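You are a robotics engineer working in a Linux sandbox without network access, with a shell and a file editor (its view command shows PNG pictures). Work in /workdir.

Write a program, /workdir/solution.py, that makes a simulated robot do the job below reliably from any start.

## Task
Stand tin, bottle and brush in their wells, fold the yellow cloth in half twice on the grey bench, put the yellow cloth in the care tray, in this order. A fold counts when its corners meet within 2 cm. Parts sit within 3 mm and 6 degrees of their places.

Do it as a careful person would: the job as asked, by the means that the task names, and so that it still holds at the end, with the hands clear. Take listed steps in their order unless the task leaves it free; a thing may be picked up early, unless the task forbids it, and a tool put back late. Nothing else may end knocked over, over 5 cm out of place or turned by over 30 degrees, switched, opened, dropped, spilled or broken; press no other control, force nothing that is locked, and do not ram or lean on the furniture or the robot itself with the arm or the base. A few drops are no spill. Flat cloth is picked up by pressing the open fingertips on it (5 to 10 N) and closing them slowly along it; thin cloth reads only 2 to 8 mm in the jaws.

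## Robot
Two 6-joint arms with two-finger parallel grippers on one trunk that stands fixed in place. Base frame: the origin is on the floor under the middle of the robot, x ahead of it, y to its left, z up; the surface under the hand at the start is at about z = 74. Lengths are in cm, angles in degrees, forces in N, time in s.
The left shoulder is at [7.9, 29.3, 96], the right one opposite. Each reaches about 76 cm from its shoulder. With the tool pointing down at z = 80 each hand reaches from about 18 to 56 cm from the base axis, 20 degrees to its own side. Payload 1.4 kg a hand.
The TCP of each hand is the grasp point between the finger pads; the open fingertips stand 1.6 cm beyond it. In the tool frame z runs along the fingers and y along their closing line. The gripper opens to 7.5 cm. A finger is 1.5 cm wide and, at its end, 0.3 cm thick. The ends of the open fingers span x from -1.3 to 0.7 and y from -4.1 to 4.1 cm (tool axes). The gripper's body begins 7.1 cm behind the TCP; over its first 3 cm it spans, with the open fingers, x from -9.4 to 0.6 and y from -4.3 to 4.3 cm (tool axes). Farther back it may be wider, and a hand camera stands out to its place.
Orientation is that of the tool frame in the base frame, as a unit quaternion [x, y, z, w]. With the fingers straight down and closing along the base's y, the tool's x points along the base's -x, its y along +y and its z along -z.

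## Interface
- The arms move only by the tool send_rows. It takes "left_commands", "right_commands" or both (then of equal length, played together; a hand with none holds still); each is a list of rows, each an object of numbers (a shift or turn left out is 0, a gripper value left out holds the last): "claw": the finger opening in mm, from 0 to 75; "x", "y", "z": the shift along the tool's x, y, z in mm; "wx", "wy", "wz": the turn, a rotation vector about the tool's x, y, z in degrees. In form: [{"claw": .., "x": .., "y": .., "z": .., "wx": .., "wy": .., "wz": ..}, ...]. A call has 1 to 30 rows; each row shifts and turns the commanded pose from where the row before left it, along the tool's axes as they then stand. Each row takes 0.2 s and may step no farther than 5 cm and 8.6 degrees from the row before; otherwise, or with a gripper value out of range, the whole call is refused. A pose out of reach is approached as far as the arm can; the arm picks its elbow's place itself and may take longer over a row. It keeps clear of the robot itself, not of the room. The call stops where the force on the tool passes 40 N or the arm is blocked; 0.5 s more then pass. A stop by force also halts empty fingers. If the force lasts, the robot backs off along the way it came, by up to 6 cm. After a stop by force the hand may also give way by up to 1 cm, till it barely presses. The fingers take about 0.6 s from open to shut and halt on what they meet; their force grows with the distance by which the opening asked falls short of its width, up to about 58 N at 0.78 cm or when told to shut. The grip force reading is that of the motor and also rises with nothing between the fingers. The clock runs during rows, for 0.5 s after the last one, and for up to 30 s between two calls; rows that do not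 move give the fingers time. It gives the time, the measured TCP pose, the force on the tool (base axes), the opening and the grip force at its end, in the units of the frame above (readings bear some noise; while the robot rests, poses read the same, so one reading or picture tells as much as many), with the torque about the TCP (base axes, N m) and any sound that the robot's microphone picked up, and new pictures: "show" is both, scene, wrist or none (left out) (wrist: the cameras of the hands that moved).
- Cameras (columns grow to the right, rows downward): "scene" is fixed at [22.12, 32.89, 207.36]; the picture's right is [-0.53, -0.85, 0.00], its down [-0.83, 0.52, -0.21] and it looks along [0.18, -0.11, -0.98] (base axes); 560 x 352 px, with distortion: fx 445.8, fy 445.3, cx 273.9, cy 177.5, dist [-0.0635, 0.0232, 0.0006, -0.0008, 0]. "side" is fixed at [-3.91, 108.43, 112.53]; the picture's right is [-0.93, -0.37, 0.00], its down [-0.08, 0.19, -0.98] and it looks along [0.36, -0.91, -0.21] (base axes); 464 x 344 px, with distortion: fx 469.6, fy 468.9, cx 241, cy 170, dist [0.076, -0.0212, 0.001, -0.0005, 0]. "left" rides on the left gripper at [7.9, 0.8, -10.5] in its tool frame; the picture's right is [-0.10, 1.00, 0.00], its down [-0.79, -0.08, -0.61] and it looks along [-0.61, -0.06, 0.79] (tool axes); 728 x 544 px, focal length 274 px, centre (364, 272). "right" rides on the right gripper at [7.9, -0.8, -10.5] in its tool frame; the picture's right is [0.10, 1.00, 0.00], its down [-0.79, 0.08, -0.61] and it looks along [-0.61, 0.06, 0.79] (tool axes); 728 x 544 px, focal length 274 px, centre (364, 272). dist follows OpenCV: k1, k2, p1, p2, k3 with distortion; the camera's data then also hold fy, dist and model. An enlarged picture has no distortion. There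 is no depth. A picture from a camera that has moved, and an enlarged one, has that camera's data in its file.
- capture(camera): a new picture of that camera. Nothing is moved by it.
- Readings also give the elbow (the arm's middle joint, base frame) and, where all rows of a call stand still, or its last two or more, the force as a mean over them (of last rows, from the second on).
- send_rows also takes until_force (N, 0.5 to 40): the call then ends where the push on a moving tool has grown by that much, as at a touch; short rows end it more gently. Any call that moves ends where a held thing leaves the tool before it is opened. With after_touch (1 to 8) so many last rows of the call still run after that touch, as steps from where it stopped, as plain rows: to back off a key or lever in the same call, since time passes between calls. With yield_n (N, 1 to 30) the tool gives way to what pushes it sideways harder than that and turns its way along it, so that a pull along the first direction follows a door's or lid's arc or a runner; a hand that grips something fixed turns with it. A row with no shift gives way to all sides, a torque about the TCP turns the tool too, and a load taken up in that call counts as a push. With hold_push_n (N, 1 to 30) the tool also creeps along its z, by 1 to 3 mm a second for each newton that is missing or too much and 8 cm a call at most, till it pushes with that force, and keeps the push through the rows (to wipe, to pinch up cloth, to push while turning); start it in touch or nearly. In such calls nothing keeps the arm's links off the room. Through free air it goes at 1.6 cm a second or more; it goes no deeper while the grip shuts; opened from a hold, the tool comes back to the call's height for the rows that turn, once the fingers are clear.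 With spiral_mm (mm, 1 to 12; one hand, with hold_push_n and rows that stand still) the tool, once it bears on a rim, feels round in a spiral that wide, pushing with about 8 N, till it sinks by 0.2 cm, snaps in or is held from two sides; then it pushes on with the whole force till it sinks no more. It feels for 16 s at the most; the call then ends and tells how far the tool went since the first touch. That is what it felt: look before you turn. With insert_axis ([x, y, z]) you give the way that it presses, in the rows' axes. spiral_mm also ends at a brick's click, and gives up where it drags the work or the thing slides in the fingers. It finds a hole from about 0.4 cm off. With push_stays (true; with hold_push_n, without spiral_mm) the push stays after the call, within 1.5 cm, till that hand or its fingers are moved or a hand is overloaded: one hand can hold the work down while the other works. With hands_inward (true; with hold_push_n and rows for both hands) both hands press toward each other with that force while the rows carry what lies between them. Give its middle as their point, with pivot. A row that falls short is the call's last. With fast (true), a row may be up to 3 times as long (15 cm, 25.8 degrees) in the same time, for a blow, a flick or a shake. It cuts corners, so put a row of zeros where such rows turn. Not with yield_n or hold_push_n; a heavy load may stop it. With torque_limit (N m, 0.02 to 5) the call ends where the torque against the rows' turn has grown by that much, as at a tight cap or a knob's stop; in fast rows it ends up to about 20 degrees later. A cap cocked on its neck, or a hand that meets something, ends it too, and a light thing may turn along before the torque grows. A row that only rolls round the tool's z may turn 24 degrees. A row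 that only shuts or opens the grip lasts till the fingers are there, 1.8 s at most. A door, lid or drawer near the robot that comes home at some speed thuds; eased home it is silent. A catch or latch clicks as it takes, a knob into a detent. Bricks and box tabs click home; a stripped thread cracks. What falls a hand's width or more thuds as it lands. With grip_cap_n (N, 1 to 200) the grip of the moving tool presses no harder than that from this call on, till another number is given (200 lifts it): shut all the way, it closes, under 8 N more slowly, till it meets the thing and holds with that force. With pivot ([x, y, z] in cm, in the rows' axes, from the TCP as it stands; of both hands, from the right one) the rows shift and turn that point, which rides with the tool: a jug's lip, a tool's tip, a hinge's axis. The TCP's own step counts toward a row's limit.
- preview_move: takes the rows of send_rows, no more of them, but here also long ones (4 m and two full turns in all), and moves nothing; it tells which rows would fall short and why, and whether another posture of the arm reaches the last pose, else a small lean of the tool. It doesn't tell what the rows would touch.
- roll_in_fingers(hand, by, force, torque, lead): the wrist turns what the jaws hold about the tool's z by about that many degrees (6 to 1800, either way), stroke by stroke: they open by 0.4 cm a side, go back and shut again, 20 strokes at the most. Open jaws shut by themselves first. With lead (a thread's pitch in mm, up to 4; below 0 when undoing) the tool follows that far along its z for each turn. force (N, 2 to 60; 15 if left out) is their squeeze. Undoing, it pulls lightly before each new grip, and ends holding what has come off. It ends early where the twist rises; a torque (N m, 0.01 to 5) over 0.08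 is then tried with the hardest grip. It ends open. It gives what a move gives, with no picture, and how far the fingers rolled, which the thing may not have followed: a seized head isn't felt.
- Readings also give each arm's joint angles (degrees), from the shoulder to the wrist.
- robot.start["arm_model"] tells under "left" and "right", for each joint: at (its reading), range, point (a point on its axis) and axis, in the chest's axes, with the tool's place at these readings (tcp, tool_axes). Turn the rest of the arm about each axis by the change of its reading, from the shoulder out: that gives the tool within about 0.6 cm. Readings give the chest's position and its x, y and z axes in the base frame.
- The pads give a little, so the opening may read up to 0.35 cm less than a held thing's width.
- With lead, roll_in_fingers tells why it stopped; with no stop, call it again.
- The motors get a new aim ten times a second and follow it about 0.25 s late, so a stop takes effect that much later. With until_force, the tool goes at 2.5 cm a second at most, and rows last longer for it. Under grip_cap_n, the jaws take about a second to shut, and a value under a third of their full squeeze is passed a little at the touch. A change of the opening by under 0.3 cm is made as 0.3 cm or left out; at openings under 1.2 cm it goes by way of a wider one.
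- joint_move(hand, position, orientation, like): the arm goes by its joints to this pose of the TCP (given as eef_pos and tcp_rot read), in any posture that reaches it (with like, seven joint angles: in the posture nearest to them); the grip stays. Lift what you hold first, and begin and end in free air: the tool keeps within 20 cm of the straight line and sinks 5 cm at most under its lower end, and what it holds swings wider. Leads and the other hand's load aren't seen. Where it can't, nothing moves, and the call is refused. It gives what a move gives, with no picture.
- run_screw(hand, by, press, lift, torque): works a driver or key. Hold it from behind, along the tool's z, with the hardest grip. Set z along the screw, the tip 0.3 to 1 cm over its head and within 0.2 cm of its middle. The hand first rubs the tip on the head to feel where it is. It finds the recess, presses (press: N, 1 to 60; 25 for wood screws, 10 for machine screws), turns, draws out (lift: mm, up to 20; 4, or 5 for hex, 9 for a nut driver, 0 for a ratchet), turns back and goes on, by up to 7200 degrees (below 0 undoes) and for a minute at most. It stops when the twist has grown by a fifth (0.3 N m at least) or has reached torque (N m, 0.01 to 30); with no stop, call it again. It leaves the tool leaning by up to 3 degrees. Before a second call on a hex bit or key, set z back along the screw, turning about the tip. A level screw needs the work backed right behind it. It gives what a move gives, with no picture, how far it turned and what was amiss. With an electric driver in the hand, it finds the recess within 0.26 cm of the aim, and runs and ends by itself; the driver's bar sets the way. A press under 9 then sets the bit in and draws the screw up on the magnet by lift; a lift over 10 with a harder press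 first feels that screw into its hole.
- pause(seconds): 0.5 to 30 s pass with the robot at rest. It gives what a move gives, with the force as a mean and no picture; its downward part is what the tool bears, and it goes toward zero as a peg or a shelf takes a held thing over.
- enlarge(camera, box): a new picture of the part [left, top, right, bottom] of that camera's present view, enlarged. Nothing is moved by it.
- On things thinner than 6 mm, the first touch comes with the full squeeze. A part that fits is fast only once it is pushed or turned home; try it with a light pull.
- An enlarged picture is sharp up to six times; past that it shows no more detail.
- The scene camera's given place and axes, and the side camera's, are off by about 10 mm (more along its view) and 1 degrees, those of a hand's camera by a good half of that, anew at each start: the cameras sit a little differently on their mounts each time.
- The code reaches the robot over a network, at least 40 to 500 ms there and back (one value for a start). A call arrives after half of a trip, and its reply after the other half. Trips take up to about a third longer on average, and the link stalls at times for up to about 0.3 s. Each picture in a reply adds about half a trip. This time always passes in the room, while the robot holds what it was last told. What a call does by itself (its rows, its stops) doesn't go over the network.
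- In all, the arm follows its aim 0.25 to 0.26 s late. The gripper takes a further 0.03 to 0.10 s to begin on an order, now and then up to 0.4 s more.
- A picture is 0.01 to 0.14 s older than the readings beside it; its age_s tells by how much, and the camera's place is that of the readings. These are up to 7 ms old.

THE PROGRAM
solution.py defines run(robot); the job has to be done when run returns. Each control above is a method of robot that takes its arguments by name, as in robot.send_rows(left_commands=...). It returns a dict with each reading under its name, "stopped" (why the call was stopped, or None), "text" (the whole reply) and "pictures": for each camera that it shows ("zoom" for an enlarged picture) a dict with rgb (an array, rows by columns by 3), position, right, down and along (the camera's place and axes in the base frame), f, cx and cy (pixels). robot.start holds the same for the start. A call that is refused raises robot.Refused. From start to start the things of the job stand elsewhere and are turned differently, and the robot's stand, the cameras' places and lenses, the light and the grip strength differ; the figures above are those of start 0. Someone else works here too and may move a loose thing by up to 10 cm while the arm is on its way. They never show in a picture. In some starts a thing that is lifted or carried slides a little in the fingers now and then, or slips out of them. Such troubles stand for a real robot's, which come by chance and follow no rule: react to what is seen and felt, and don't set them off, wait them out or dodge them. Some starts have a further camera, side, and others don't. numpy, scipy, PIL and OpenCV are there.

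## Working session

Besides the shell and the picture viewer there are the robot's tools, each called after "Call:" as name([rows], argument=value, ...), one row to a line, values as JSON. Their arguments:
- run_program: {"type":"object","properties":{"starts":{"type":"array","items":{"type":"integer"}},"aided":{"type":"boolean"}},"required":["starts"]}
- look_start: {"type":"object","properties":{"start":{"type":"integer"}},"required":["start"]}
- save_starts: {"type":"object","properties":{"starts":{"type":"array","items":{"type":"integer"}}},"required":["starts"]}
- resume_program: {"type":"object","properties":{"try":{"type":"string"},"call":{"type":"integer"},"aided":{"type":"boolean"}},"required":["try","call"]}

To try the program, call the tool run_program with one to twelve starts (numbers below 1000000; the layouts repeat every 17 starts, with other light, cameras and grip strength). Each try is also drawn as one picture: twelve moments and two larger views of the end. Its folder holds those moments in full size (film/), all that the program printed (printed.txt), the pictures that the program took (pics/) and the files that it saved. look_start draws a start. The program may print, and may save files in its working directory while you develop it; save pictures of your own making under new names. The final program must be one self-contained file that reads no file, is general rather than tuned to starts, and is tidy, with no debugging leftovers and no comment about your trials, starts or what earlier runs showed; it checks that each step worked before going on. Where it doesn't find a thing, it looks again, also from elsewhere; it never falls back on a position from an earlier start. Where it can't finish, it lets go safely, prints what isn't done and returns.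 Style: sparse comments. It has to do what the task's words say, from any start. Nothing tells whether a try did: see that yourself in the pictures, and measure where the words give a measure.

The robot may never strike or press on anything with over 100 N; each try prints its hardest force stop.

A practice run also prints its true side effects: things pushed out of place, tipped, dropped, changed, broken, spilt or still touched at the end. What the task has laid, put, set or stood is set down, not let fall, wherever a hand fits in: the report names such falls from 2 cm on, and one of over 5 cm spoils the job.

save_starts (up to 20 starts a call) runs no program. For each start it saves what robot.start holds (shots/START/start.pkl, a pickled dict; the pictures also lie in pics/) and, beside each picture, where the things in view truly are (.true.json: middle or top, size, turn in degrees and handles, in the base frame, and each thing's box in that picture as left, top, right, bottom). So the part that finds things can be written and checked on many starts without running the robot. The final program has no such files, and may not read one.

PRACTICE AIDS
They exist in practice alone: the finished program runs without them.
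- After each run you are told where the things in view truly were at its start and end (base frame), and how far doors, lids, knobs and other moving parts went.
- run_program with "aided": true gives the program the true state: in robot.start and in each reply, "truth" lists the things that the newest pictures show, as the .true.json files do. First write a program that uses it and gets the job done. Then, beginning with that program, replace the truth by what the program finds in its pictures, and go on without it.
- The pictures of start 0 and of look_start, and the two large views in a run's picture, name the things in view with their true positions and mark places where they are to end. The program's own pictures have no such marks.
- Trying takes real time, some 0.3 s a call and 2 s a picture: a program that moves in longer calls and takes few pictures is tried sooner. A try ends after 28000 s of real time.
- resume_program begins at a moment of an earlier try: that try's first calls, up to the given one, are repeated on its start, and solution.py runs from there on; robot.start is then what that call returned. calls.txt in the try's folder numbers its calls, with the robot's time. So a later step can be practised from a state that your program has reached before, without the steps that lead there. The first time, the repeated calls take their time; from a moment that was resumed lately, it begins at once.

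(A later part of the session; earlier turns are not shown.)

View /workdir/t1.png

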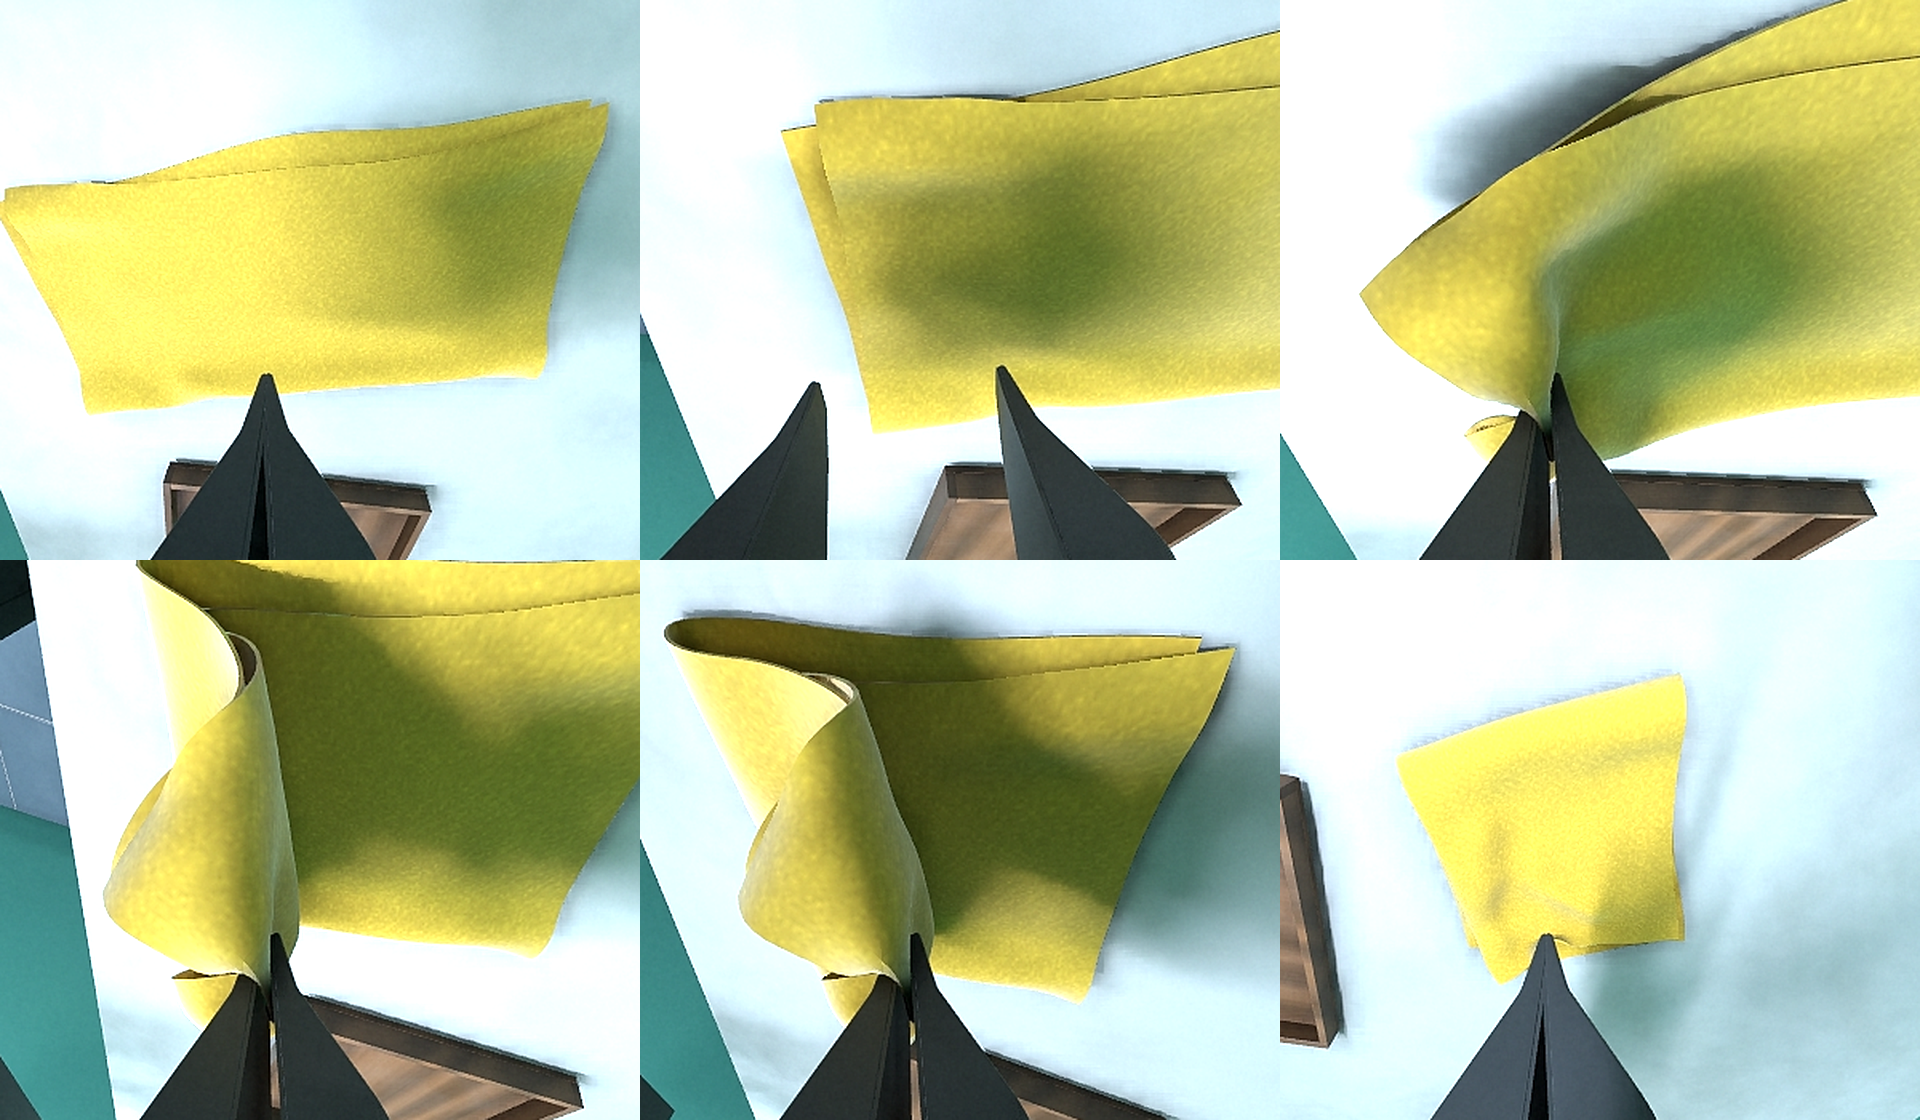

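```bash
cd /workdir && cp bak/src_y/e_rig.py src/ && cat src/i_folding.py && cat dev/build.sh && cat dev/exp.py dev/par.py
```

```text
# ---------------------------------------------------------------- handling the cloth

AHEAD, LEFT = np.eye(3)[:2]
CLOTH_HELD, TAUT = 0.09, 0.5


class Press:
    """Hands that bear on the bench with a steady force."""

    def __init__(self, rig, poses, force):
        self.rig, self.poses, self.force = rig, dict(poses), force
        rig.move({arm: [shifted(pose, 1.3 * UP)] for arm, pose in poses.items()})
        rig.settle(list(poses), 0.15, 0.5, 3)
        rig.move({arm: [shifted(pose, 0.2 * UP)] for arm, pose in poses.items()}, step=0.5, rest=2)
        self.aims = {arm: arm.aim for arm in poses}
        for _ in range(7):
            if all(abs(force - arm.force[2]) < 1.3 for arm in poses):
                break
            self.adjust(0.0)
            rig.play({arm: [aim] * 3 for arm, aim in self.aims.items()})

    def adjust(self, gain):
        """Corrects the force, and takes out a share of what the fingertips trail behind."""
        for arm, pose in self.poses.items():
            down = np.clip((self.force - arm.force[2]) / 14, -0.3, 0.35)
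            # A leaning hand would skid forward as it is pressed down.
            back = -1.6 * down * (arm.force[2] > 2.0) * pose[:3, 2]
            aside = (back + gain * (tip_of(pose) - tip_of(arm.pose))) * [1, 1, 0]
            self.aims[arm] = shifted(self.aims[arm], aside - down * UP)

    def glide(self, shifts, shares, openings=None):
        aims = {arm: [shifted(self.aims[arm], share * shift) for share in shares] for arm, shift in shifts.items()}
        for arm, shift in shifts.items():
            self.aims[arm], self.poses[arm] = aims[arm][-1], shifted(self.poses[arm], shares[-1] * shift)
        self.rig.play(aims, None if openings is None else dict.fromkeys(aims, openings))

    def follow(self, paths):
        aims = {}
        for arm, path in paths.items():
            lead = self.aims[arm] @ inverse(arm.as_read(self.poses[arm]))
            aims[arm] = [lead @ arm.as_read(pose) for pose in path + path[-1:]]
            self.aims[arm], self.poses[arm] = aims[arm][-1], path[-1]
        self.rig.play(aims)

    def anchor(self):
        self.poses = {arm: tip_pose(tip_of(arm.pose), pose[:3, :3]) for arm, pose in self.poses.items()}

    def shut(self, inward, lead=0.0):
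        """Closes the fingers slowly: the inner ones stay, and the outer ones sweep in, led against their friction."""
        self.anchor()
        self.aims = {arm: shifted(self.aims[arm], lead * way) for arm, way in inward.items()}
        openings = np.arange(max(arm.opening for arm in inward) - 0.35, 1.25, -0.35)
        for first in range(0, len(openings), 5):
            part = list(openings[first:first + 5])
            self.adjust(0.7)
            self.glide({arm: 0.175 * (way - abs(self.poses[arm][2, 1]) * UP) for arm, way in inward.items()},
                       range(1, len(part) + 1), openings=part)
        self.adjust(0.7)
        self.rig.play({arm: [aim] * 4 for arm, aim in self.aims.items()}, dict.fromkeys(inward, [0]), grip_cap_n=200)

    def spread(self, inward, opening):
        """Opens the fingers slowly: the inner ones stay, and the outer ones draw the pinched cloth out flat."""
        self.anchor()
        openings = np.arange(1.3, opening + 0.1, 0.5)
        self.glide({arm: 0.5 * (abs(self.poses[arm][2, 1]) * UP - way) for arm, way in inward.items()},
                   list(openings) + [opening] * 3, list(openings))

    def rise(self, height):
        self.anchor()
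        for arm, pose in self.poses.items():
            arm.goal = arm.as_read(pose)
        self.rig.move({arm: [shifted(pose, height * UP)] for arm, pose in self.poses.items()}, step=0.8)


def hover(rig, poses, height, opening):
    """Brings empty hands above these poses."""
    for arm, pose in poses.items():
        change = change_of(arm.pose[:3, 3], pose @ inverse(arm.pose))
        if norm(change[3:5]) > 12 or norm(change[:3]) > 50:
            if tip_of(arm.pose)[2] < BENCH + 7:
                rig.move({arm: [raised(arm, arm.pose, 9)]})
            rig.jump(arm, raised(arm, pose, max(height, 14)))
    rig.move({arm: [raised(arm, pose, height)] for arm, pose in poses.items()}, opening=opening)


def look_at(rig, arm, points, yaw=0.0, lowest=14, opening=0):
    """Looks down on these points from as close by as shows them all."""
    middle, ahead = on_bench(np.mean(points, 0)), np.r_[heading(yaw), 0]
    inward = unit(on_bench(arm.foot) - middle)
    for height, lean, short, back in itertools.product(range(lowest, 30, 3), range(0, 31, 10), (0, 4, 8, 12), range(0, 21, 2)):
        pose = tip_pose(middle + height * UP - back * ahead + short * inward, pointing(yaw, lean))
        right, down, along = apply(inverse(pose @ arm.camera_on_tool), points).T
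        if (np.abs(right) < 1.25 * along).all() and (np.abs(down + 0.35 * along) < 0.6 * along).all() and arm.reaches(pose):
            hover(rig, {arm: pose}, height, opening)
            return rig.look(arm)
    raise Unfinished("the %s hand cannot look at the cloth" % arm.name)


def see_sheet(rig, arm, middle, length, width, ahead=0.0):
    """Finds the cloth near a place from above, as a sheet of about this size. Further views add what the fingers hide."""
    outline = np.zeros((0, 3))
    for spare, turned, opening in ((3, 0, 0), (3, 0, 7.4), (8, 20, 0), (8, -20, 7.4)):
        corners = np.mgrid[-1:2:2, -1:2:2, 0:1].reshape(3, -1).T * [width / 2 + spare, length / 2 + spare, 0]
        view = look_at(rig, arm, apply(flat(*middle[:2], ahead), corners), ahead + turned, opening=opening)
        outline = np.r_[outline, cloth_outline(view, 0.4)]
        if len(outline):
            sheet = Sheet(outline, ahead)
            if sheet.measures(length, width, 3.0):
                return sheet
            middle = sheet.middle
    raise Unfinished("the cloth was not seen lying as it should")


def find_edge(rig, guess, outward, doubt, yaw):
    """A point on the bench's edge near a guess, seen by the left hand from afar and then from close by."""
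    along = np.cross(UP, outward)
    for turned, height in ((0, 14), (15, 20), (-15, 17)):
        edge = bench_edge(look_at(rig, rig.left, [guess - doubt * outward, guess + doubt * outward], yaw + turned, height),
                          guess - 14 * along, guess + 14 * along, doubt)
        if edge:
            point = edge[0]
            close = bench_edge(look_at(rig, rig.left, [np.maximum(point, (26, 0, 0))], yaw, 5), point - 10 * along, point + 10 * along, 3.5)
            return (close or edge)[0]
    raise Unfinished("the bench's edge was not found")


def find_cloth(rig):
    """The open cloth, from the scene camera or else from the left hand."""
    for arm in rig.arms:
        park(rig, arm)
    for attempt in range(3):
        if attempt < 2:
            view = rig.overview(on_bench([48, 22]), 42 + 15 * attempt)
        else:
            view = look_at(rig, rig.left, [on_bench([20, 22]), on_bench([70, 22])])
        for outline in cloth_patches(view):
            sheet = Sheet(outline)
            if sheet.length > 20 and sheet.measures(sheet.width, sheet.length, 6):
                return sheet
    raise Unfinished("the cloth was not found lying open")


def pressing_path(arm, points, angles):
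    """Poses with the fingertips at these points, turned by these angles, that lean least to be in reach."""
    yaw = arm.toward(points.mean(0)) - angles.mean()
    for lean, turned in itertools.product(range(10, 41, 5), (0, -15, 15)):
        poses = [tip_pose(point, pointing(yaw + turned + angle, lean)) for point, angle in zip(points, angles)]
        if all(arm.reaches(pose, 0.6) for pose in (poses[0], poses[len(poses) // 2], poses[-1])):
            return poses
    return None


def steer_cloth(rig, sheet, middle, angle):
    """Turns the open cloth and slides it toward this middle, between two fingertips that keep it taut."""
    shares = np.linspace(0, 1, 4 * int(max(abs(angle) / 11, norm(middle - sheet.middle) / 3) + 1) + 1)
    # While the cloth lies askew, its corners need more room.
    askew = np.abs(np.sin(2 * np.radians(bearing(sheet.far) + shares * angle)))
    middles = middle + askew[:, None] * np.array([1.5, 3.5, 0])
    middles += (sheet.middle - middles[0]) * (1 - shares[:, None]) ** 1.5
    for radius, apart, spoke in itertools.product((13, 10), (180, 160, 140), (70, 60, 80, 50, 90, 40, 100)):
        paths = {}
        for arm, first in zip(rig.arms, (spoke + 90 - apart / 2, spoke + 90 + apart / 2)):
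            spokes = np.c_[heading(first + (shares - 0.5) * angle).T, 0 * shares]
            paths[arm] = pressing_path(arm, middles + (radius + TAUT * shares[:, None]) * spokes, shares * angle)
        if all(paths.values()):
            break
    else:
        raise Unfinished("the cloth lies out of reach")
    slide_along(rig, paths, 6)


def slide_along(rig, paths, rise, opening=0, force=4):
    """Slides the fingertips along these paths with a light push, and lifts them."""
    poses = {arm: path[0] for arm, path in paths.items()}
    hover(rig, poses, 3, opening)
    press = Press(rig, poses, force)
    for first in range(1, max(map(len, paths.values())) + 1, 4):
        press.adjust(0.5)
        press.follow({arm: (path[first:first + 4] + path[-1:] * 3)[:4] for arm, path in paths.items()})
    press.rise(rise)


def square_cloth(rig, middle):
    """Brings the open cloth square to the robot around this middle."""
    for attempt in range(6):
        sheet = find_cloth(rig)
        if abs(bearing(sheet.far)) < 5 + attempt and norm(sheet.middle - middle) < 3 + attempt / 2:
            return sheet
        steer_cloth(rig, sheet, middle, -bearing(sheet.far))
    return find_cloth(rig)


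def scoop_pose(arm, edge, inward, yaw, depth, thickness, leans):
    """One fingertip on the bench just outside an edge of the cloth, and the other this deep on the cloth."""
    middle = on_bench(edge, thickness / 2) + (depth - 0.7) / 2 * inward
    tilt = turn(np.degrees(thickness / (depth + 0.7)) * np.cross(inward, UP))
    for margin, lean in itertools.product((1.0, 0.4), leans):
        pose = tip_pose(middle, tilt @ pointing(yaw, lean))
        if all(arm.reaches(shifted(pose, ahead * inward + height * UP), margin) for ahead in (0, 2) for height in (-0.5, 4)):
            return pose
    raise Unfinished("the cloth is out of the %s arm's reach" % arm.name)


def let_cloth_go(rig, inward, opening=4.0):
    """Opens the outer fingers, which lays the held edge out flat, and lifts the hands."""
    openings = [1.3] + list(np.arange(1.8, opening + 0.1, 0.5))
    widths = openings + openings[-1:] * 3
    rig.play({arm: [shifted(arm.aim, -width / 2 * way) for width in widths] for arm, way in inward.items()},
             dict.fromkeys(inward, openings))
    paths = {}
    for arm, way in inward.items():
        pose = shifted(arm.as_true(arm.goal, arm.errors), -opening / 2 * way)
        arm.goal, paths[arm] = arm.as_read(pose), [raised(arm, shifted(pose, -1.5 * way), 8)]
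    rig.move(paths, step=1.0)


# ---------------------------------------------------------------- the first fold

CORNER_INSET, CORNER_DEPTH = 2.3, 3.7
# How far the cloth's edge ends up beyond the fingers that held it.
HEM = 3.8


def take_corners(rig, corners):
    """Pinches up the cloth's near corners with hands that face each other. Returns their poses, or None."""
    def scoops():
        across = unit(corners[rig.left] - corners[rig.right])
        inward = np.cross(across, UP)
        return inward, {arm: scoop_pose(arm, corner - arm.side * CORNER_INSET * across, inward, bearing(-arm.side * across),
                                        CORNER_DEPTH, 0.12, (10, 15, 20, 25, 30, 35, 5, 0)) for arm, corner in corners.items()}

    inward, poses = scoops()
    hover(rig, poses, 5, CORNER_DEPTH + 0.7)
    for arm in rig.arms:
        corners[arm] = cloth_corner(rig.look(arm), corners[arm], unit(arm.side * np.cross(UP, inward) - inward), 5)
        if corners[arm] is None:
            return None
    inward, poses = scoops()
    press = Press(rig, poses, 7)
    press.shut(dict.fromkeys(rig.arms, inward))
    press.rise(4)
    if min(arm.opening for arm in rig.arms) > CLOTH_HELD:
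        return press.poses
    rig.move({arm: [shifted(pose, 1.2 * UP)] for arm, pose in press.poses.items()})
    let_cloth_go(rig, dict.fromkeys(rig.arms, inward))
    return None


def lay_in_two(rig, poses, place, size):
    """Lets the cloth hang, lays its lower half from this place on, and brings the held half back over it.

    Returns the middle of the strip, or None if the cloth had to be laid out open again.
    """
    line = tip_of(poses[rig.left]) - tip_of(poses[rig.right])
    span, drop = norm(line[:2]), size - CORNER_DEPTH + 0.7
    rotations = {arm: turn([0, 0, 90 - bearing(line)]) @ pose[:3, :3] for arm, pose in poses.items()}

    def follow(way, path, **options):
        rig.move({arm: [carried(arm, rotations[arm], points[arm] + out * way + height * UP) for out, height in path]
                  for arm in rig.arms}, **options)

    points = {arm: place + arm.side * span / 2 * LEFT for arm in rig.arms}
    rig.move({arm: [raised(arm, shifted(pose, 5 * AHEAD), 15)] for arm, pose in poses.items()}, step=1.5, rest=0)
    follow(AHEAD, [(3.5, 26), (-5, drop + 2.8)], step=1.2, rest=10)
    # The lower edge is trailed along the bench at first, so that its corners cannot tuck under.
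    follow(AHEAD, [(-3, drop + 0.8), (6.5, drop - 3), (17.5, drop - 13.5)], step=1.0, rest=0)
    corners = {arm: place + arm.side * size / 2 * LEFT for arm in rig.arms}
    way, seen = AHEAD, set()
    for stop, radius in (((10, 10.5), 7), ((5, 6.8), 3)):
        follow(way, [stop], step=1.0)
        for arm in rig.arms:
            corner = cloth_corner(rig.look(arm), corners[arm], unit(arm.side * LEFT - AHEAD), radius if arm in seen else 7)
            if corner is not None:
                corners[arm] = corner
                seen.add(arm)
        across, middle = unit(corners[rig.left] - corners[rig.right]), sum(corners.values()) / 2
        way = np.cross(across, UP)
        points = {arm: middle + (arm.side * (span + 0.3) / 2 + 0.4) * across + HEM * way for arm in rig.arms}
    if len(seen) < 2 or min(arm.opening for arm in rig.arms) < CLOTH_HELD:
        follow(AHEAD, [(15, 11), (drop - 5, 4), (drop - 2.5, 1.8)], step=1.2)
        let_cloth_go(rig, dict.fromkeys(rig.arms, -AHEAD))
        return None
    follow(way, [(2.5, 4.7), (0.5, 3.6), (0, 3.0)], step=1.0)
    rig.settle(rig.arms, 0.15, 1.0, 2)
    let_cloth_go(rig, dict.fromkeys(rig.arms, way), CORNER_DEPTH + 0.3)
    return middle + size / 4 * way


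def fold_once(rig, place):
    """Folds the open cloth so that its edges meet at this place. Returns the strip."""
    for attempt in range(4):
        sheet = square_cloth(rig, place + 12.5 * AHEAD)
        size = max(sheet.length, sheet.width)
        poses = take_corners(rig, dict(zip(rig.arms, sheet.corners)))
        middle = None if poses is None else lay_in_two(rig, poses, place, size)
        if middle is not None:
            park(rig, rig.right)
            return see_sheet(rig, rig.left, middle, size, size / 2)
    raise Unfinished("the cloth could not be folded once")


# ---------------------------------------------------------------- the second fold

STRIP_BEARING = 12
# Where the strip's end is pinched, from its left corner, and where the fingers let it go, from the corner that it is to meet.
END_INSET, END_DEPTH = 7.2, 4.2
END_ASIDE, END_HEM = 7.05, 2.75


def pat(rig, arm, points):
    """Presses wrinkles flat at these points with the shut fingertips."""
    poses = [carried(arm, pointing(arm.toward(point)), on_bench(point, 0.25)) for point in points]
    hover(rig, {arm: poses[0]}, 4, 0)
    for pose in poses:
        rig.move({arm: [shifted(pose, 2.5 * UP)]})
        rig.settle([arm], 0.25, 1.0, 1)
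        rig.move({arm: [shifted(pose, height * UP) for height in (-0.6, -0.6, -0.6, 2.5)]}, step=0.7, rest=0)
    rig.move({arm: [shifted(poses[-1], 6 * UP)]}, rest=0)


def turning_places(sheet, middle, angle):
    """The shares and places of a sheet that turns by this angle, going ahead early and sideways late to this middle."""
    shares = np.linspace(0, 1, 4 * int(max(abs(angle) / 11, norm(middle - sheet.middle) / 3) + 1) + 1)
    shifts = (middle - sheet.middle)[:2] * np.c_[1 - (1 - shares) ** 2, shares ** 2]
    return [(share, flat(*sheet.middle[:2] + shift, bearing(sheet.far) + share * angle)) for share, shift in zip(shares, shifts)]


def turn_strip(rig, strip, middle, angle):
    """Turns the strip clockwise and slides it to this middle, with a fingertip near each end."""
    paths = {arm: [carried(arm, pointing(yaw + part * share * angle, 25), apply(place, [ahead, arm.side * (11.5 + TAUT * share), 0]))
                   for share, place in turning_places(strip, middle, angle)]
             for arm, ahead, yaw, part in ((rig.left, 1.5, 20, 0.8), (rig.right, -1.5, 95, 0.5))}
    slide_along(rig, paths, 2)
    rig.move({rig.right: [shifted(rig.right.pose, 6 * UP - 12 * LEFT)]}, rest=0)


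def take_end(rig, strip):
    """Pinches up the middle of the strip's near end with the left hand. Returns the hand's pose, or None."""
    arm, way, edge = rig.left, strip.far, strip.corners[0] + END_INSET * strip.right

    def scoop():
        return scoop_pose(arm, edge, way, bearing(strip.right), END_DEPTH, 0.25, (15, 10, 20, 5, 25, 0, 30, 35))

    for aside, height in ((0, 5), (2, 7)):
        hover(rig, {arm: shifted(scoop(), -aside * strip.right)}, height, END_DEPTH + 0.7)
        view = rig.look(arm)
        corner = cloth_corner(view, strip.corners[0], -unit(strip.right + way), 5)
        side = fit_side(cloth_outline(view), edge - 4 * strip.right, edge + 3 * strip.right, 2.5)
        if corner is not None and side is not None:
            break
    else:
        return None
    edge = crossing(side, (corner + END_INSET * strip.right, way))
    press = Press(rig, {arm: scoop()}, 11)
    press.shut({arm: way})
    press.rise(4)
    if arm.opening > CLOTH_HELD:
        return press.poses[arm]
    let_cloth_go(rig, {arm: way})
    return None


def far_end(view, corner, way, width):
    """The far left corner and the direction of the lying strip, or None. The corner itself need not be in view."""
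    across = np.cross(UP, way)
    right = cloth_corner(view, corner - width * across, unit(way - across), 9)
    side = None if right is None else fit_side(cloth_outline(view), right + across, right + 14 * across, 3.5)
    if side is None:
        return None
    across, way = side[1], np.cross(side[1], UP)
    corner = crossing(side, (right + width * across, way)) + 0.3 * way
    left = cloth_corner(view, corner, unit(way + across), 3)
    return corner if left is None else left, way


def fold_over(rig, pose, strip, nearest):
    """Draws the strip back by its held end, and lays that end on the other. Returns the open corner and its direction, or None."""
    arm, way = rig.left, strip.far
    corner = strip.corners[3] - (max(tip_of(pose)[0] - nearest, 0) / way[0] + 1.0) * way

    def follow(path, twist=0, **options):
        # The fold mirrors the strip's skew.
        along = turn([0, 0, -2 * strip.skew]) @ way
        across = np.cross(UP, along)
        rotation = turn([0, 0, bearing(along) - bearing(strip.far) + twist]) @ pose[:3, :3]
        rig.move({arm: [carried(arm, turn(roll * across) @ rotation, corner - END_ASIDE * across - short * along + height * UP)
                        for short, height, roll in path]}, **options)

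    # The twist leads the creased side of the end, so that it does not curl back.
    follow([(strip.width - END_DEPTH - 1.2, 6, 0), (17, 7.5, 6)], 5, step=1.2, rest=0)
    for stop, twist in (((12, 7.5, 14), 5), ((END_HEM + 3.5, 5.5, 20), 2)):
        follow([stop], twist, step=1.0)
        # Seen from the side, the rounded crease makes the strip look wider.
        corner, way = far_end(rig.look(arm), corner, way, strip.width / 2 + 1.3) or (corner, way)
    if arm.opening < CLOTH_HELD:
        return None
    follow([(END_HEM + 1.2, 3.0, 20), (END_HEM, 2.0, 20)], step=1.0)
    rig.settle([arm], 0.15, 1.0, 2)
    rig.grip([arm], [1.3, 1.8, 1.8])
    follow([(END_HEM - 1.3, 2.0, 0)], step=1.0, opening=3.5, rest=4)
    # The inner finger tips the standing hem over as it leaves.
    follow([(0, 1.1, 0), (-2, 1.1, 0), (-2.5, 6, 0)], step=0.7)
    return corner, way


def smooth_hem(rig, point, way):
    """Pins the stack at this point with one finger, and strokes the hem flat with the other."""
    arm = rig.left
    pose = carried(arm, turn(-3 * np.cross(UP, way)) @ pointing(bearing(way) - 90, 15), on_bench(point, 0.4))
    hover(rig, {arm: pose}, 4, 0)
    press = Press(rig, {arm: pose}, 5)
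    press.spread({arm: -way}, 6.0)
    press.rise(5)


def fold_again(rig, strip, place):
    """Turns the strip to point ahead from this place, and folds it in half. Returns the stack."""
    length, width = strip.length, strip.width
    pat(rig, rig.left, [strip.corners[k] + 2.3 * strip.far + aside * strip.right for k, aside in ((1, -2), (0, 2))])
    middle = place + 16.5 * np.r_[heading(STRIP_BEARING), 0]
    turn_strip(rig, strip, middle, STRIP_BEARING - 90 - bearing(strip.far))
    park(rig, rig.right)
    for attempt in range(4):
        strip = Sheet(see_sheet(rig, rig.left, middle, length, width, STRIP_BEARING - 90).outline, STRIP_BEARING)
        pose = take_end(rig, strip)
        laid = None if pose is None else fold_over(rig, pose, strip, max(place[0] - 10.5, 21))
        if laid is not None:
            corner, way = laid
            right = np.cross(way, UP)
            smooth_hem(rig, corner + 2.5 * right - 4.0 * way, way)
            return see_sheet(rig, rig.left, corner + width / 2 * (right - way), width, length / 2, bearing(way))
        middle = strip.middle
    raise Unfinished("the cloth could not be folded a second time")


# ---------------------------------------------------------------- laying the cloth in the tray

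TIP_DEPTH, BAY_HALF = 4.5, (9.5, 10.2)


def turn_stack(rig, arm, stack, middle, angle, floor=0.0):
    """Turns the stack under a hand's open fingertips, and slides it to this middle."""
    places, yaw = turning_places(stack, middle, angle), arm.toward(middle) - angle / 2
    for lean in range(0, 36, 5):
        path = [tip_pose(apply(place, (floor + 0.5) * UP), pointing(yaw + share * angle, lean)) for share, place in places]
        if all(arm.reaches(pose, 0.6) for pose in path):
            return slide_along(rig, {arm: path}, 4, 7.4, 6)
    raise Unfinished("the folded cloth lies out of reach")


def take_tip(rig, arm, stack):
    """Pinches up the stack's far right corner. Returns whether it is held."""
    corner, inward = stack.corners[2], -unit(stack.right + stack.far)

    def scoop():
        return scoop_pose(arm, corner, inward, bearing(inward) - 90, TIP_DEPTH, 0.3, range(0, 41, 5))

    hover(rig, {arm: scoop()}, 6, TIP_DEPTH + 0.7)
    rig.settle([arm], 0.2, 0.7, 2)
    outline = cloth_outline(rig.look(arm), 0.4)
    near = outline[np.linalg.norm(outline - corner, axis=1) < 3.5]
    if len(near) > 15:
        corner = corner + ((near - corner) @ inward).min() * inward
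    press = Press(rig, {arm: scoop()}, 11)
    press.shut({arm: inward}, 0.7)
    press.rise(2.5)
    if arm.opening < CLOTH_HELD:
        let_cloth_go(rig, {arm: inward})
        return False
    return True


def lay_in_tray(rig, stack, place):
    """Tows the stack over the rim by the corner in which its creases meet, and lays it down in the bay."""
    arm, size = rig.right, (stack.length + stack.width) / 2
    turn_stack(rig, rig.left, stack, place, 90 - bearing(stack.far))
    find_tray_again(rig)
    for attempt in range(3):
        stack = see_sheet(rig, arm, place, size, size)
        if take_tip(rig, arm, stack):
            break
    else:
        raise Unfinished("the folded cloth could not be picked up")
    change = rig.tray @ flat(*CLOTH_BAY, 0, 0) @ inverse(flat(*stack.middle[:2], bearing(stack.far)))
    end = apply(change, on_bench(tip_of(arm.pose))) + rig.tray[:3, :3] @ [-0.4, -1.3, TRAY_FLOOR]
    rotation, way = change[:3, :3] @ pointing(bearing(arm.pose[:3, 1]) - 90, 10), unit(rig.tray[:3, 0] - rig.tray[:3, 1])
    rig.move({arm: [raised(arm, shifted(arm.pose, 0.5 * way), 4.5)]}, step=1.0, rest=0)
    rig.move({arm: [carried(arm, rotation, end - back * turn([0, 0, 15]) @ way + height * UP)
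                    for back, height in ((13, 4.5), (4, 4.2), (1.5, 3.2), (0, 1.8))]}, step=1.2)
    rig.settle([arm], 0.2, 1.0, 2)
    rig.grip([arm], [1.5, 2.5, 3, 3])
    rig.move({arm: [raised(arm, shifted(arm.pose, 0.5 * way), 14)]}, step=1.2)


def see_bay(rig):
    """The cloth's outline and the pose of the tray's bay, as the right hand sees them."""
    middle = apply(rig.tray, np.r_[CLOTH_BAY, 0])
    view = look_at(rig, rig.right, apply(flat(*middle[:2]), np.mgrid[-11:12:22, -11:12:22, 0:1].reshape(3, -1).T))
    tray = tray_in(rig, view, rim_edges)
    return cloth_outline(view, 1.2), (rig.tray if tray is None else tray) @ flat(*CLOTH_BAY, 0, 0)


def settle_in_tray(rig):
    """Checks that the stack lies within the bay, and slides it to the middle if it lies on the rim."""
    for attempt in range(3):
        outline, bay = see_bay(rig)
        if len(outline) < 100:
            break
        if (np.abs(apply(inverse(bay), outline)[:, :2]) - BAY_HALF).max() < 0.7 * attempt:
            return
        ahead = bearing(bay[:3, 0])
        stack = Sheet(outline, ahead)
        if attempt < 2 and max(stack.length, stack.width) < 19:
            turn_stack(rig, rig.right, stack, on_bench(bay[:3, 3]), (ahead - bearing(stack.far) + 45) % 90 - 45, TRAY_FLOOR)
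    raise Unfinished("the cloth does not lie within the tray")


def free_corner(rig):
    """The near right corner of the free part of the bench, between its edge and the tray."""
    near = find_edge(rig, on_bench([27, 22]), -AHEAD, 12, -70)[0]
    rim = apply(rig.tray, rectangle(TRAY_HALF, 2)[0] @ np.eye(3)[:2])[:, 1].max()
    return on_bench([max(near, 26), max(rim, -7)])


#!/bin/bash
# usage: build.sh [extra dev file]
cd /workdir; cat src/*.py > solution.py
for f in "$@"; do cat $f >> solution.py; done

def fold_over(rig, pose, strip, nearest):
    arm, way = rig.left, strip.far
    corner = strip.corners[3] - (max(tip_of(pose)[0] - nearest, 0) / way[0] + 1.0) * way
    def follow(path, twist=0, **options):
        along = turn([0, 0, -2 * strip.skew]) @ way
        across = np.cross(UP, along)
        rotation = turn([0, 0, bearing(along) - bearing(strip.far) + twist]) @ pose[:3, :3]
        rig.move({arm: [carried(arm, turn(roll * across) @ rotation, corner - END_ASIDE * across - short * along + height * UP)
                        for short, height, roll in path]}, **options)
    print('open',arm.opening); rig.look(arm)
    follow([(strip.width - END_DEPTH - 1.2, 6, 0)], TW[0], step=1.2, rest=0)
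    follow([(17, 7.5, RO[0])], TW[1], step=1.2, rest=0)
    for stop, twist in (((12, 7.5, RO[1]), TW[2]), ((END_HEM + 3.5, 5.5, RO[2]), TW[3])):
        follow([stop], twist, step=1.0)
        corner, way = far_end(rig.look(arm), corner, way, strip.width / 2 + 1.3) or (corner, way)
    follow([(END_HEM + 1.2, 3.0, 20), (END_HEM, 2.0, 20)], step=1.0)
    rig.settle([arm], 0.15, 1.0, 2)
    rig.grip([arm], [1.3, 1.8, 1.8])
    follow([(END_HEM - 1.3, 2.0, 0)], step=1.0, opening=3.5, rest=4)
    follow([(0, 1.1, 0), (-2, 1.1, 0), (-2.5, 6, 0)], step=0.7)
    return corner, way

def run(robot):
    n = min(STATES, key=lambda k: norm(STATES[k]['pos'] - robot.start['left_eef_pos'])); s = STATES[n]
    rig = Rig.__new__(Rig); rig.robot = robot
    rig.arms = rig.left, rig.right = Arm.__new__(Arm), Arm.__new__(Arm)
    for a, v in zip(rig.arms, s['arms']):
        a.__dict__.update(v); a.update(robot.start); a.restart(a.read)
    strip = Sheet(cloth_outline(rig.look(rig.left), 0.4), STRIP_BEARING)
    rig.jump(rig.left, shifted(rig.left.pose, 0.5 * UP))
    pose = take_end(rig, strip)
    corner, way = fold_over(rig, pose, strip, max(s['x'] - 10.5, 21))
    right = np.cross(way, UP)
    smooth_hem(rig, corner + 2.5 * right - 4.0 * way, way)
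    see_sheet(rig, rig.left, corner + 7.5 * (right - way), 15, 15, bearing(way))
    print(n, 'skew %.1f way %.0f' % (strip.skew, bearing(way)))
TW,RO=(5,5,5,2),(6,14,20); END_DEPTH,END_HEM=5.0,3.45
```

```bash
cd /workdir && grep -l "def cloth_patches" src/*.py && sed -n '/^def cloth_patches/,$p' $(grep -l "def cloth_patches" src/*.py) | head -170; cat dev/rs.py dev/rx.py; cat src/j_*.py | tail -50
```

```text
src/h_cloth.py
def cloth_patches(view, height=0.15):
    return outlines(view, is_yellow(view.rgb), False, BENCH + height)


def cloth_outline(view, height=0.15):
    return (cloth_patches(view, height) + [np.zeros((0, 3))])[0]


def fit_side(outline, start, end, width):
    """The straight part of an outline near a line, as a point and a direction, or None."""
    middle, along = (start + end) / 2, unit(end - start)
    across = np.cross(UP, along)
    run, off = (outline - middle) @ along, (outline - middle) @ across
    near = (np.abs(run) < norm(end - start) / 2) & (np.abs(off) < width)
    run, off = run[near], off[near]
    if len(run) < 12:
        return None
    slopes, offsets = np.mgrid[-0.3:0.31:0.02, -width:width:0.1].reshape(2, -1)
    votes = np.maximum(1 - ((off - slopes[:, None] * run - offsets[:, None]) / 0.35) ** 2, 0).sum(1)
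    best = (votes * (1 - np.abs(slopes))).argmax()
    close = np.abs(off - slopes[best] * run - offsets[best]) < 0.4
    if close.sum() < 12 or np.ptp(run[close]) < 2:
        return None
    slope, offset = np.polyfit(run[close], off[close], 1)
    return middle + offset * across, unit(along + slope * across)


def crossing(first, second):
    (point, along), (other, way) = first, second
    return point + along * np.cross(other - point, way)[2] / np.cross(along, way)[2]


def bench_edge(view, start, end, width):
    """The bench's edge near a line, as a point and a direction, or None."""
    cloth = cv2.dilate(is_yellow(view.rgb).astype(np.uint8), np.ones((7, 7), np.uint8))
    patches = outlines(view, (view.rgb.min(-1) > 0.52) | (cloth > 0), cloth, BENCH)
    return fit_side(patches[0], start, end, width) if patches else None


def cloth_corner(view, guess, outward, radius, height=0.15):
    """The cloth's outermost corner near a guess, or None."""
    outline = cloth_outline(view, height)
    near = outline[np.linalg.norm(outline - guess, axis=1) < radius]
    if len(near) < 15:
        return None
    corner = near[(near @ outward).argmax()]
    around = outline[np.linalg.norm(outline - corner, axis=1) < 2.5] - corner
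    aside = around @ np.cross(UP, outward)
    return corner if aside.min() < -1 and aside.max() > 1 and (around @ outward).max() < 0.2 else None


class Sheet:
    """A four-sided outline. Its corners are near left, near right, far right and far left, seen along a bearing."""

    def __init__(self, outline, ahead=0.0):
        box = cv2.boxPoints(cv2.minAreaRect(outline[:, :2].astype(np.float32))).astype(float)
        order = np.argsort([(bearing(corner - box.mean(0)) - 90 - ahead) % 360 for corner in box])
        box = np.c_[box, np.full(4, BENCH)][order]
        lines = list(zip(box, np.roll(box, -1, 0)))
        fits = [fit_side(outline, start, end, 2.0) for start, end in lines]
        sides, self.whole = [fit or (start, unit(end - start)) for fit, (start, end) in zip(fits, lines)], all(fits)
        self.corners = a, b, c, d = np.array([crossing(sides[k - 1], sides[k]) for k in range(4)])
        self.middle, self.outline = self.corners.mean(0), outline
        self.length, self.width = norm(b + c - a - d) / 2, norm(c + d - a - b) / 2
        self.right = unit(b + c - a - d)
        self.far = np.cross(UP, self.right)
        self.skew = np.degrees(np.arcsin(unit(c + d - a - b) @ self.right))

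    def measures(self, length, width, within):
        return self.whole and abs(self.length - length) < within and abs(self.width - width) < within
import sys; sys.path.insert(0,'dev')
from rp import *
U=dict(zip([120,121,122,123,124,125,126,128,129,130,131],[.39,.57,-.85,-.46,1.13,.39,2.97,.92,.92,1.2,.6])); U[127]=9
U.update(zip(range(132,144),[.07,2.97,-.5,-.35,-.07,1.27,-.99,-.07,.64,1.7,-.35,0]))
tiles=[]
for d in sorted(glob.glob('runs/077_start*')+glob.glob('runs/078_start*')):
    n=int(d[-3:]); L=calib(d); fs=sorted(glob.glob(d+'/pics/*_left.png'))[-6:]
    sh=Sheet(cloth_outline(view_of(fs[1],L,0.0),0.4),12); w=sh.far
    v=view_of(fs[2],L,4.9); c=cloth_corner(v,sh.corners[0],-unit(sh.right+w),5)
    a,l=np.meshgrid(np.arange(7,-1.5,-0.035),np.arange(1.5,-9.5,-0.035),indexing='ij')
    P=c+a[...,None]*w+l[...,None]*np.cross(UP,w)+0.15*UP
    g=v.colours(v.pixels(P)); g=g/cv2.GaussianBlur(g[...,0],(0,0),25)[...,None]
    im=np.clip((g-0.45)*300,0,255).astype(np.uint8).copy()
    cv2.putText(im,'%d %.1f'%(n,U[n]),(150,20),0,0.7,(0,0,255),2); tiles.append(im)
    print(n,L.errors[12:],L.mount_weight[3,3]>10)
Image.fromarray(np.concatenate([np.concatenate(tiles[k:k+6],1) for k in range(0,24,6)],0)).save('t1.png')
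import sys; sys.path.insert(0,'dev')
from rp import *
START=pickle.load(open(sorted(glob.glob('shots/*/start.pkl'))[0],'rb'))
def both(d):
    fn='/tmp/cal2_%s.pkl'%d.split('/')[-1]
    if os.path.exists(fn):
        out=[]
        for v in pickle.load(open(fn,'rb')):
            a=Arm.__new__(Arm); a.__dict__.update(v); out.append(a)
        return out
    sc=sorted(glob.glob(d+'/pics/*_scene.png'))
    class Rb:
        start=START
        def capture(s,camera): return {'pictures':{'scene':pic(sc[-1])}}
    rig=Rig(Rb()); locate_tray(rig)
    for arm in rig.arms:
        br=None
        for f in sorted(glob.glob(d+'/pics/*_%s.png'%arm.name))[1:9]:
            v=view_of(f,arm,7.49); rig.sight_tray(arm,v); br=v.rgb if br is None else np.maximum(br,v.rgb)
            if len(arm.sightings)==6: break
        v.rgb,v.hidden=br,np.zeros_like(v.hidden); arm.fit_fingers(v,7.49)
    pickle.dump([a.__dict__ for a in rig.arms],open(fn,'wb'))
    return rig.arms
if __name__=='__main__':
  np.set_printoptions(precision=2)
  for n in map(int,sys.argv[1:]):
    d=glob.glob('runs/07[789]_start%d'%n)[0]; L,R=both(d)
    fz=sorted(glob.glob(d+'/pics/*_left.png'))[-9:-6]; out=[]
    C={}
    for k,f in enumerate(fz):
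        g=f[:-12]+'%03d_right.png'%(int(f[-12:-9])+1)
        for arm,h in ((L,f),(R,g)):
            v=view_of(h,arm,4.4 if k==0 else 0.3); o=cloth_outline(v); t=tip_of(arm.pose)
            way=unit(arm.side*LEFT-AHEAD); o=o[np.linalg.norm(o-on_bench(t),axis=1)<19]; c=o[(o@way).argmax()]; C[k,arm.name]=c,t
    print(n,'span %.2f %.2f %.2f'%tuple(norm(C[k,'left'][0]-C[k,'right'][0]) for k in range(3)),'dL',(C[2,'left'][0]-C[1,'left'][0])[:2],'dR',(C[2,'right'][0]-C[1,'right'][0])[:2],
      'R tip-c',C[0,'right'][1]-C[0,'right'][0],C[2,'right'][1]-C[2,'right'][0],'R',R.errors[[3,4,5,11]],R.errors[15:],flush=True)
         "fold the cloth once", "fold the cloth a second time", "put the cloth in the tray"]


def work(rig):
    """Does the steps in their order, and yields after each."""
    locate_tray(rig)
    for arm in rig.arms:
        survey(rig, arm)
    for part in rig.parts:
        stand_in_well(rig, part)
        yield
    rise_clear(rig, rig.right)
    park(rig, rig.right)
    corner = free_corner(rig)
    strip = fold_once(rig, corner + [7.5, 19, 0])
    yield
    stack = fold_again(rig, strip, corner + [3, 11.5, 0])
    yield
    lay_in_tray(rig, stack, corner + [13, 12, 0])
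    settle_in_tray(rig)
    yield


def withdraw(rig):
    """Sets down whatever a hand still holds, and takes the hands clear."""
    for arm in rig.arms:
        if arm.squeezing and arm.opening > CLOTH_HELD:
            point = on_bench(tip_of(arm.pose))
            point[1] = min(point[1], 30)
            height = tip_of(arm.pose)[2] - BENCH
            rig.move({arm: [carried(arm, arm.pose[:3, :3], point + z * UP) for z in (height, 1.2)]}, step=0.5, until_force=8)
            rig.grip([arm], [arm.opening + 1.5] * 4)
        if tip_of(arm.pose)[2] < BENCH + SAFE_HEIGHT:
            rig.move({arm: [raised(arm, arm.pose, SAFE_HEIGHT + 2)]}, step=1.2)
        park(rig, arm)


def run(robot):
    rig, done = Rig(robot), 0
    try:
        for _ in work(rig):
            done += 1
    except (Unfinished, robot.Refused) as reason:
        print("Not done: %s (%s)." % (", ".join(STEPS[done:]), reason))
    else:
        print("All steps are done.")
    try:
        withdraw(rig)
    except (Unfinished, robot.Refused) as reason:
        print("The hands could not be taken clear (%s)." % reason)
```

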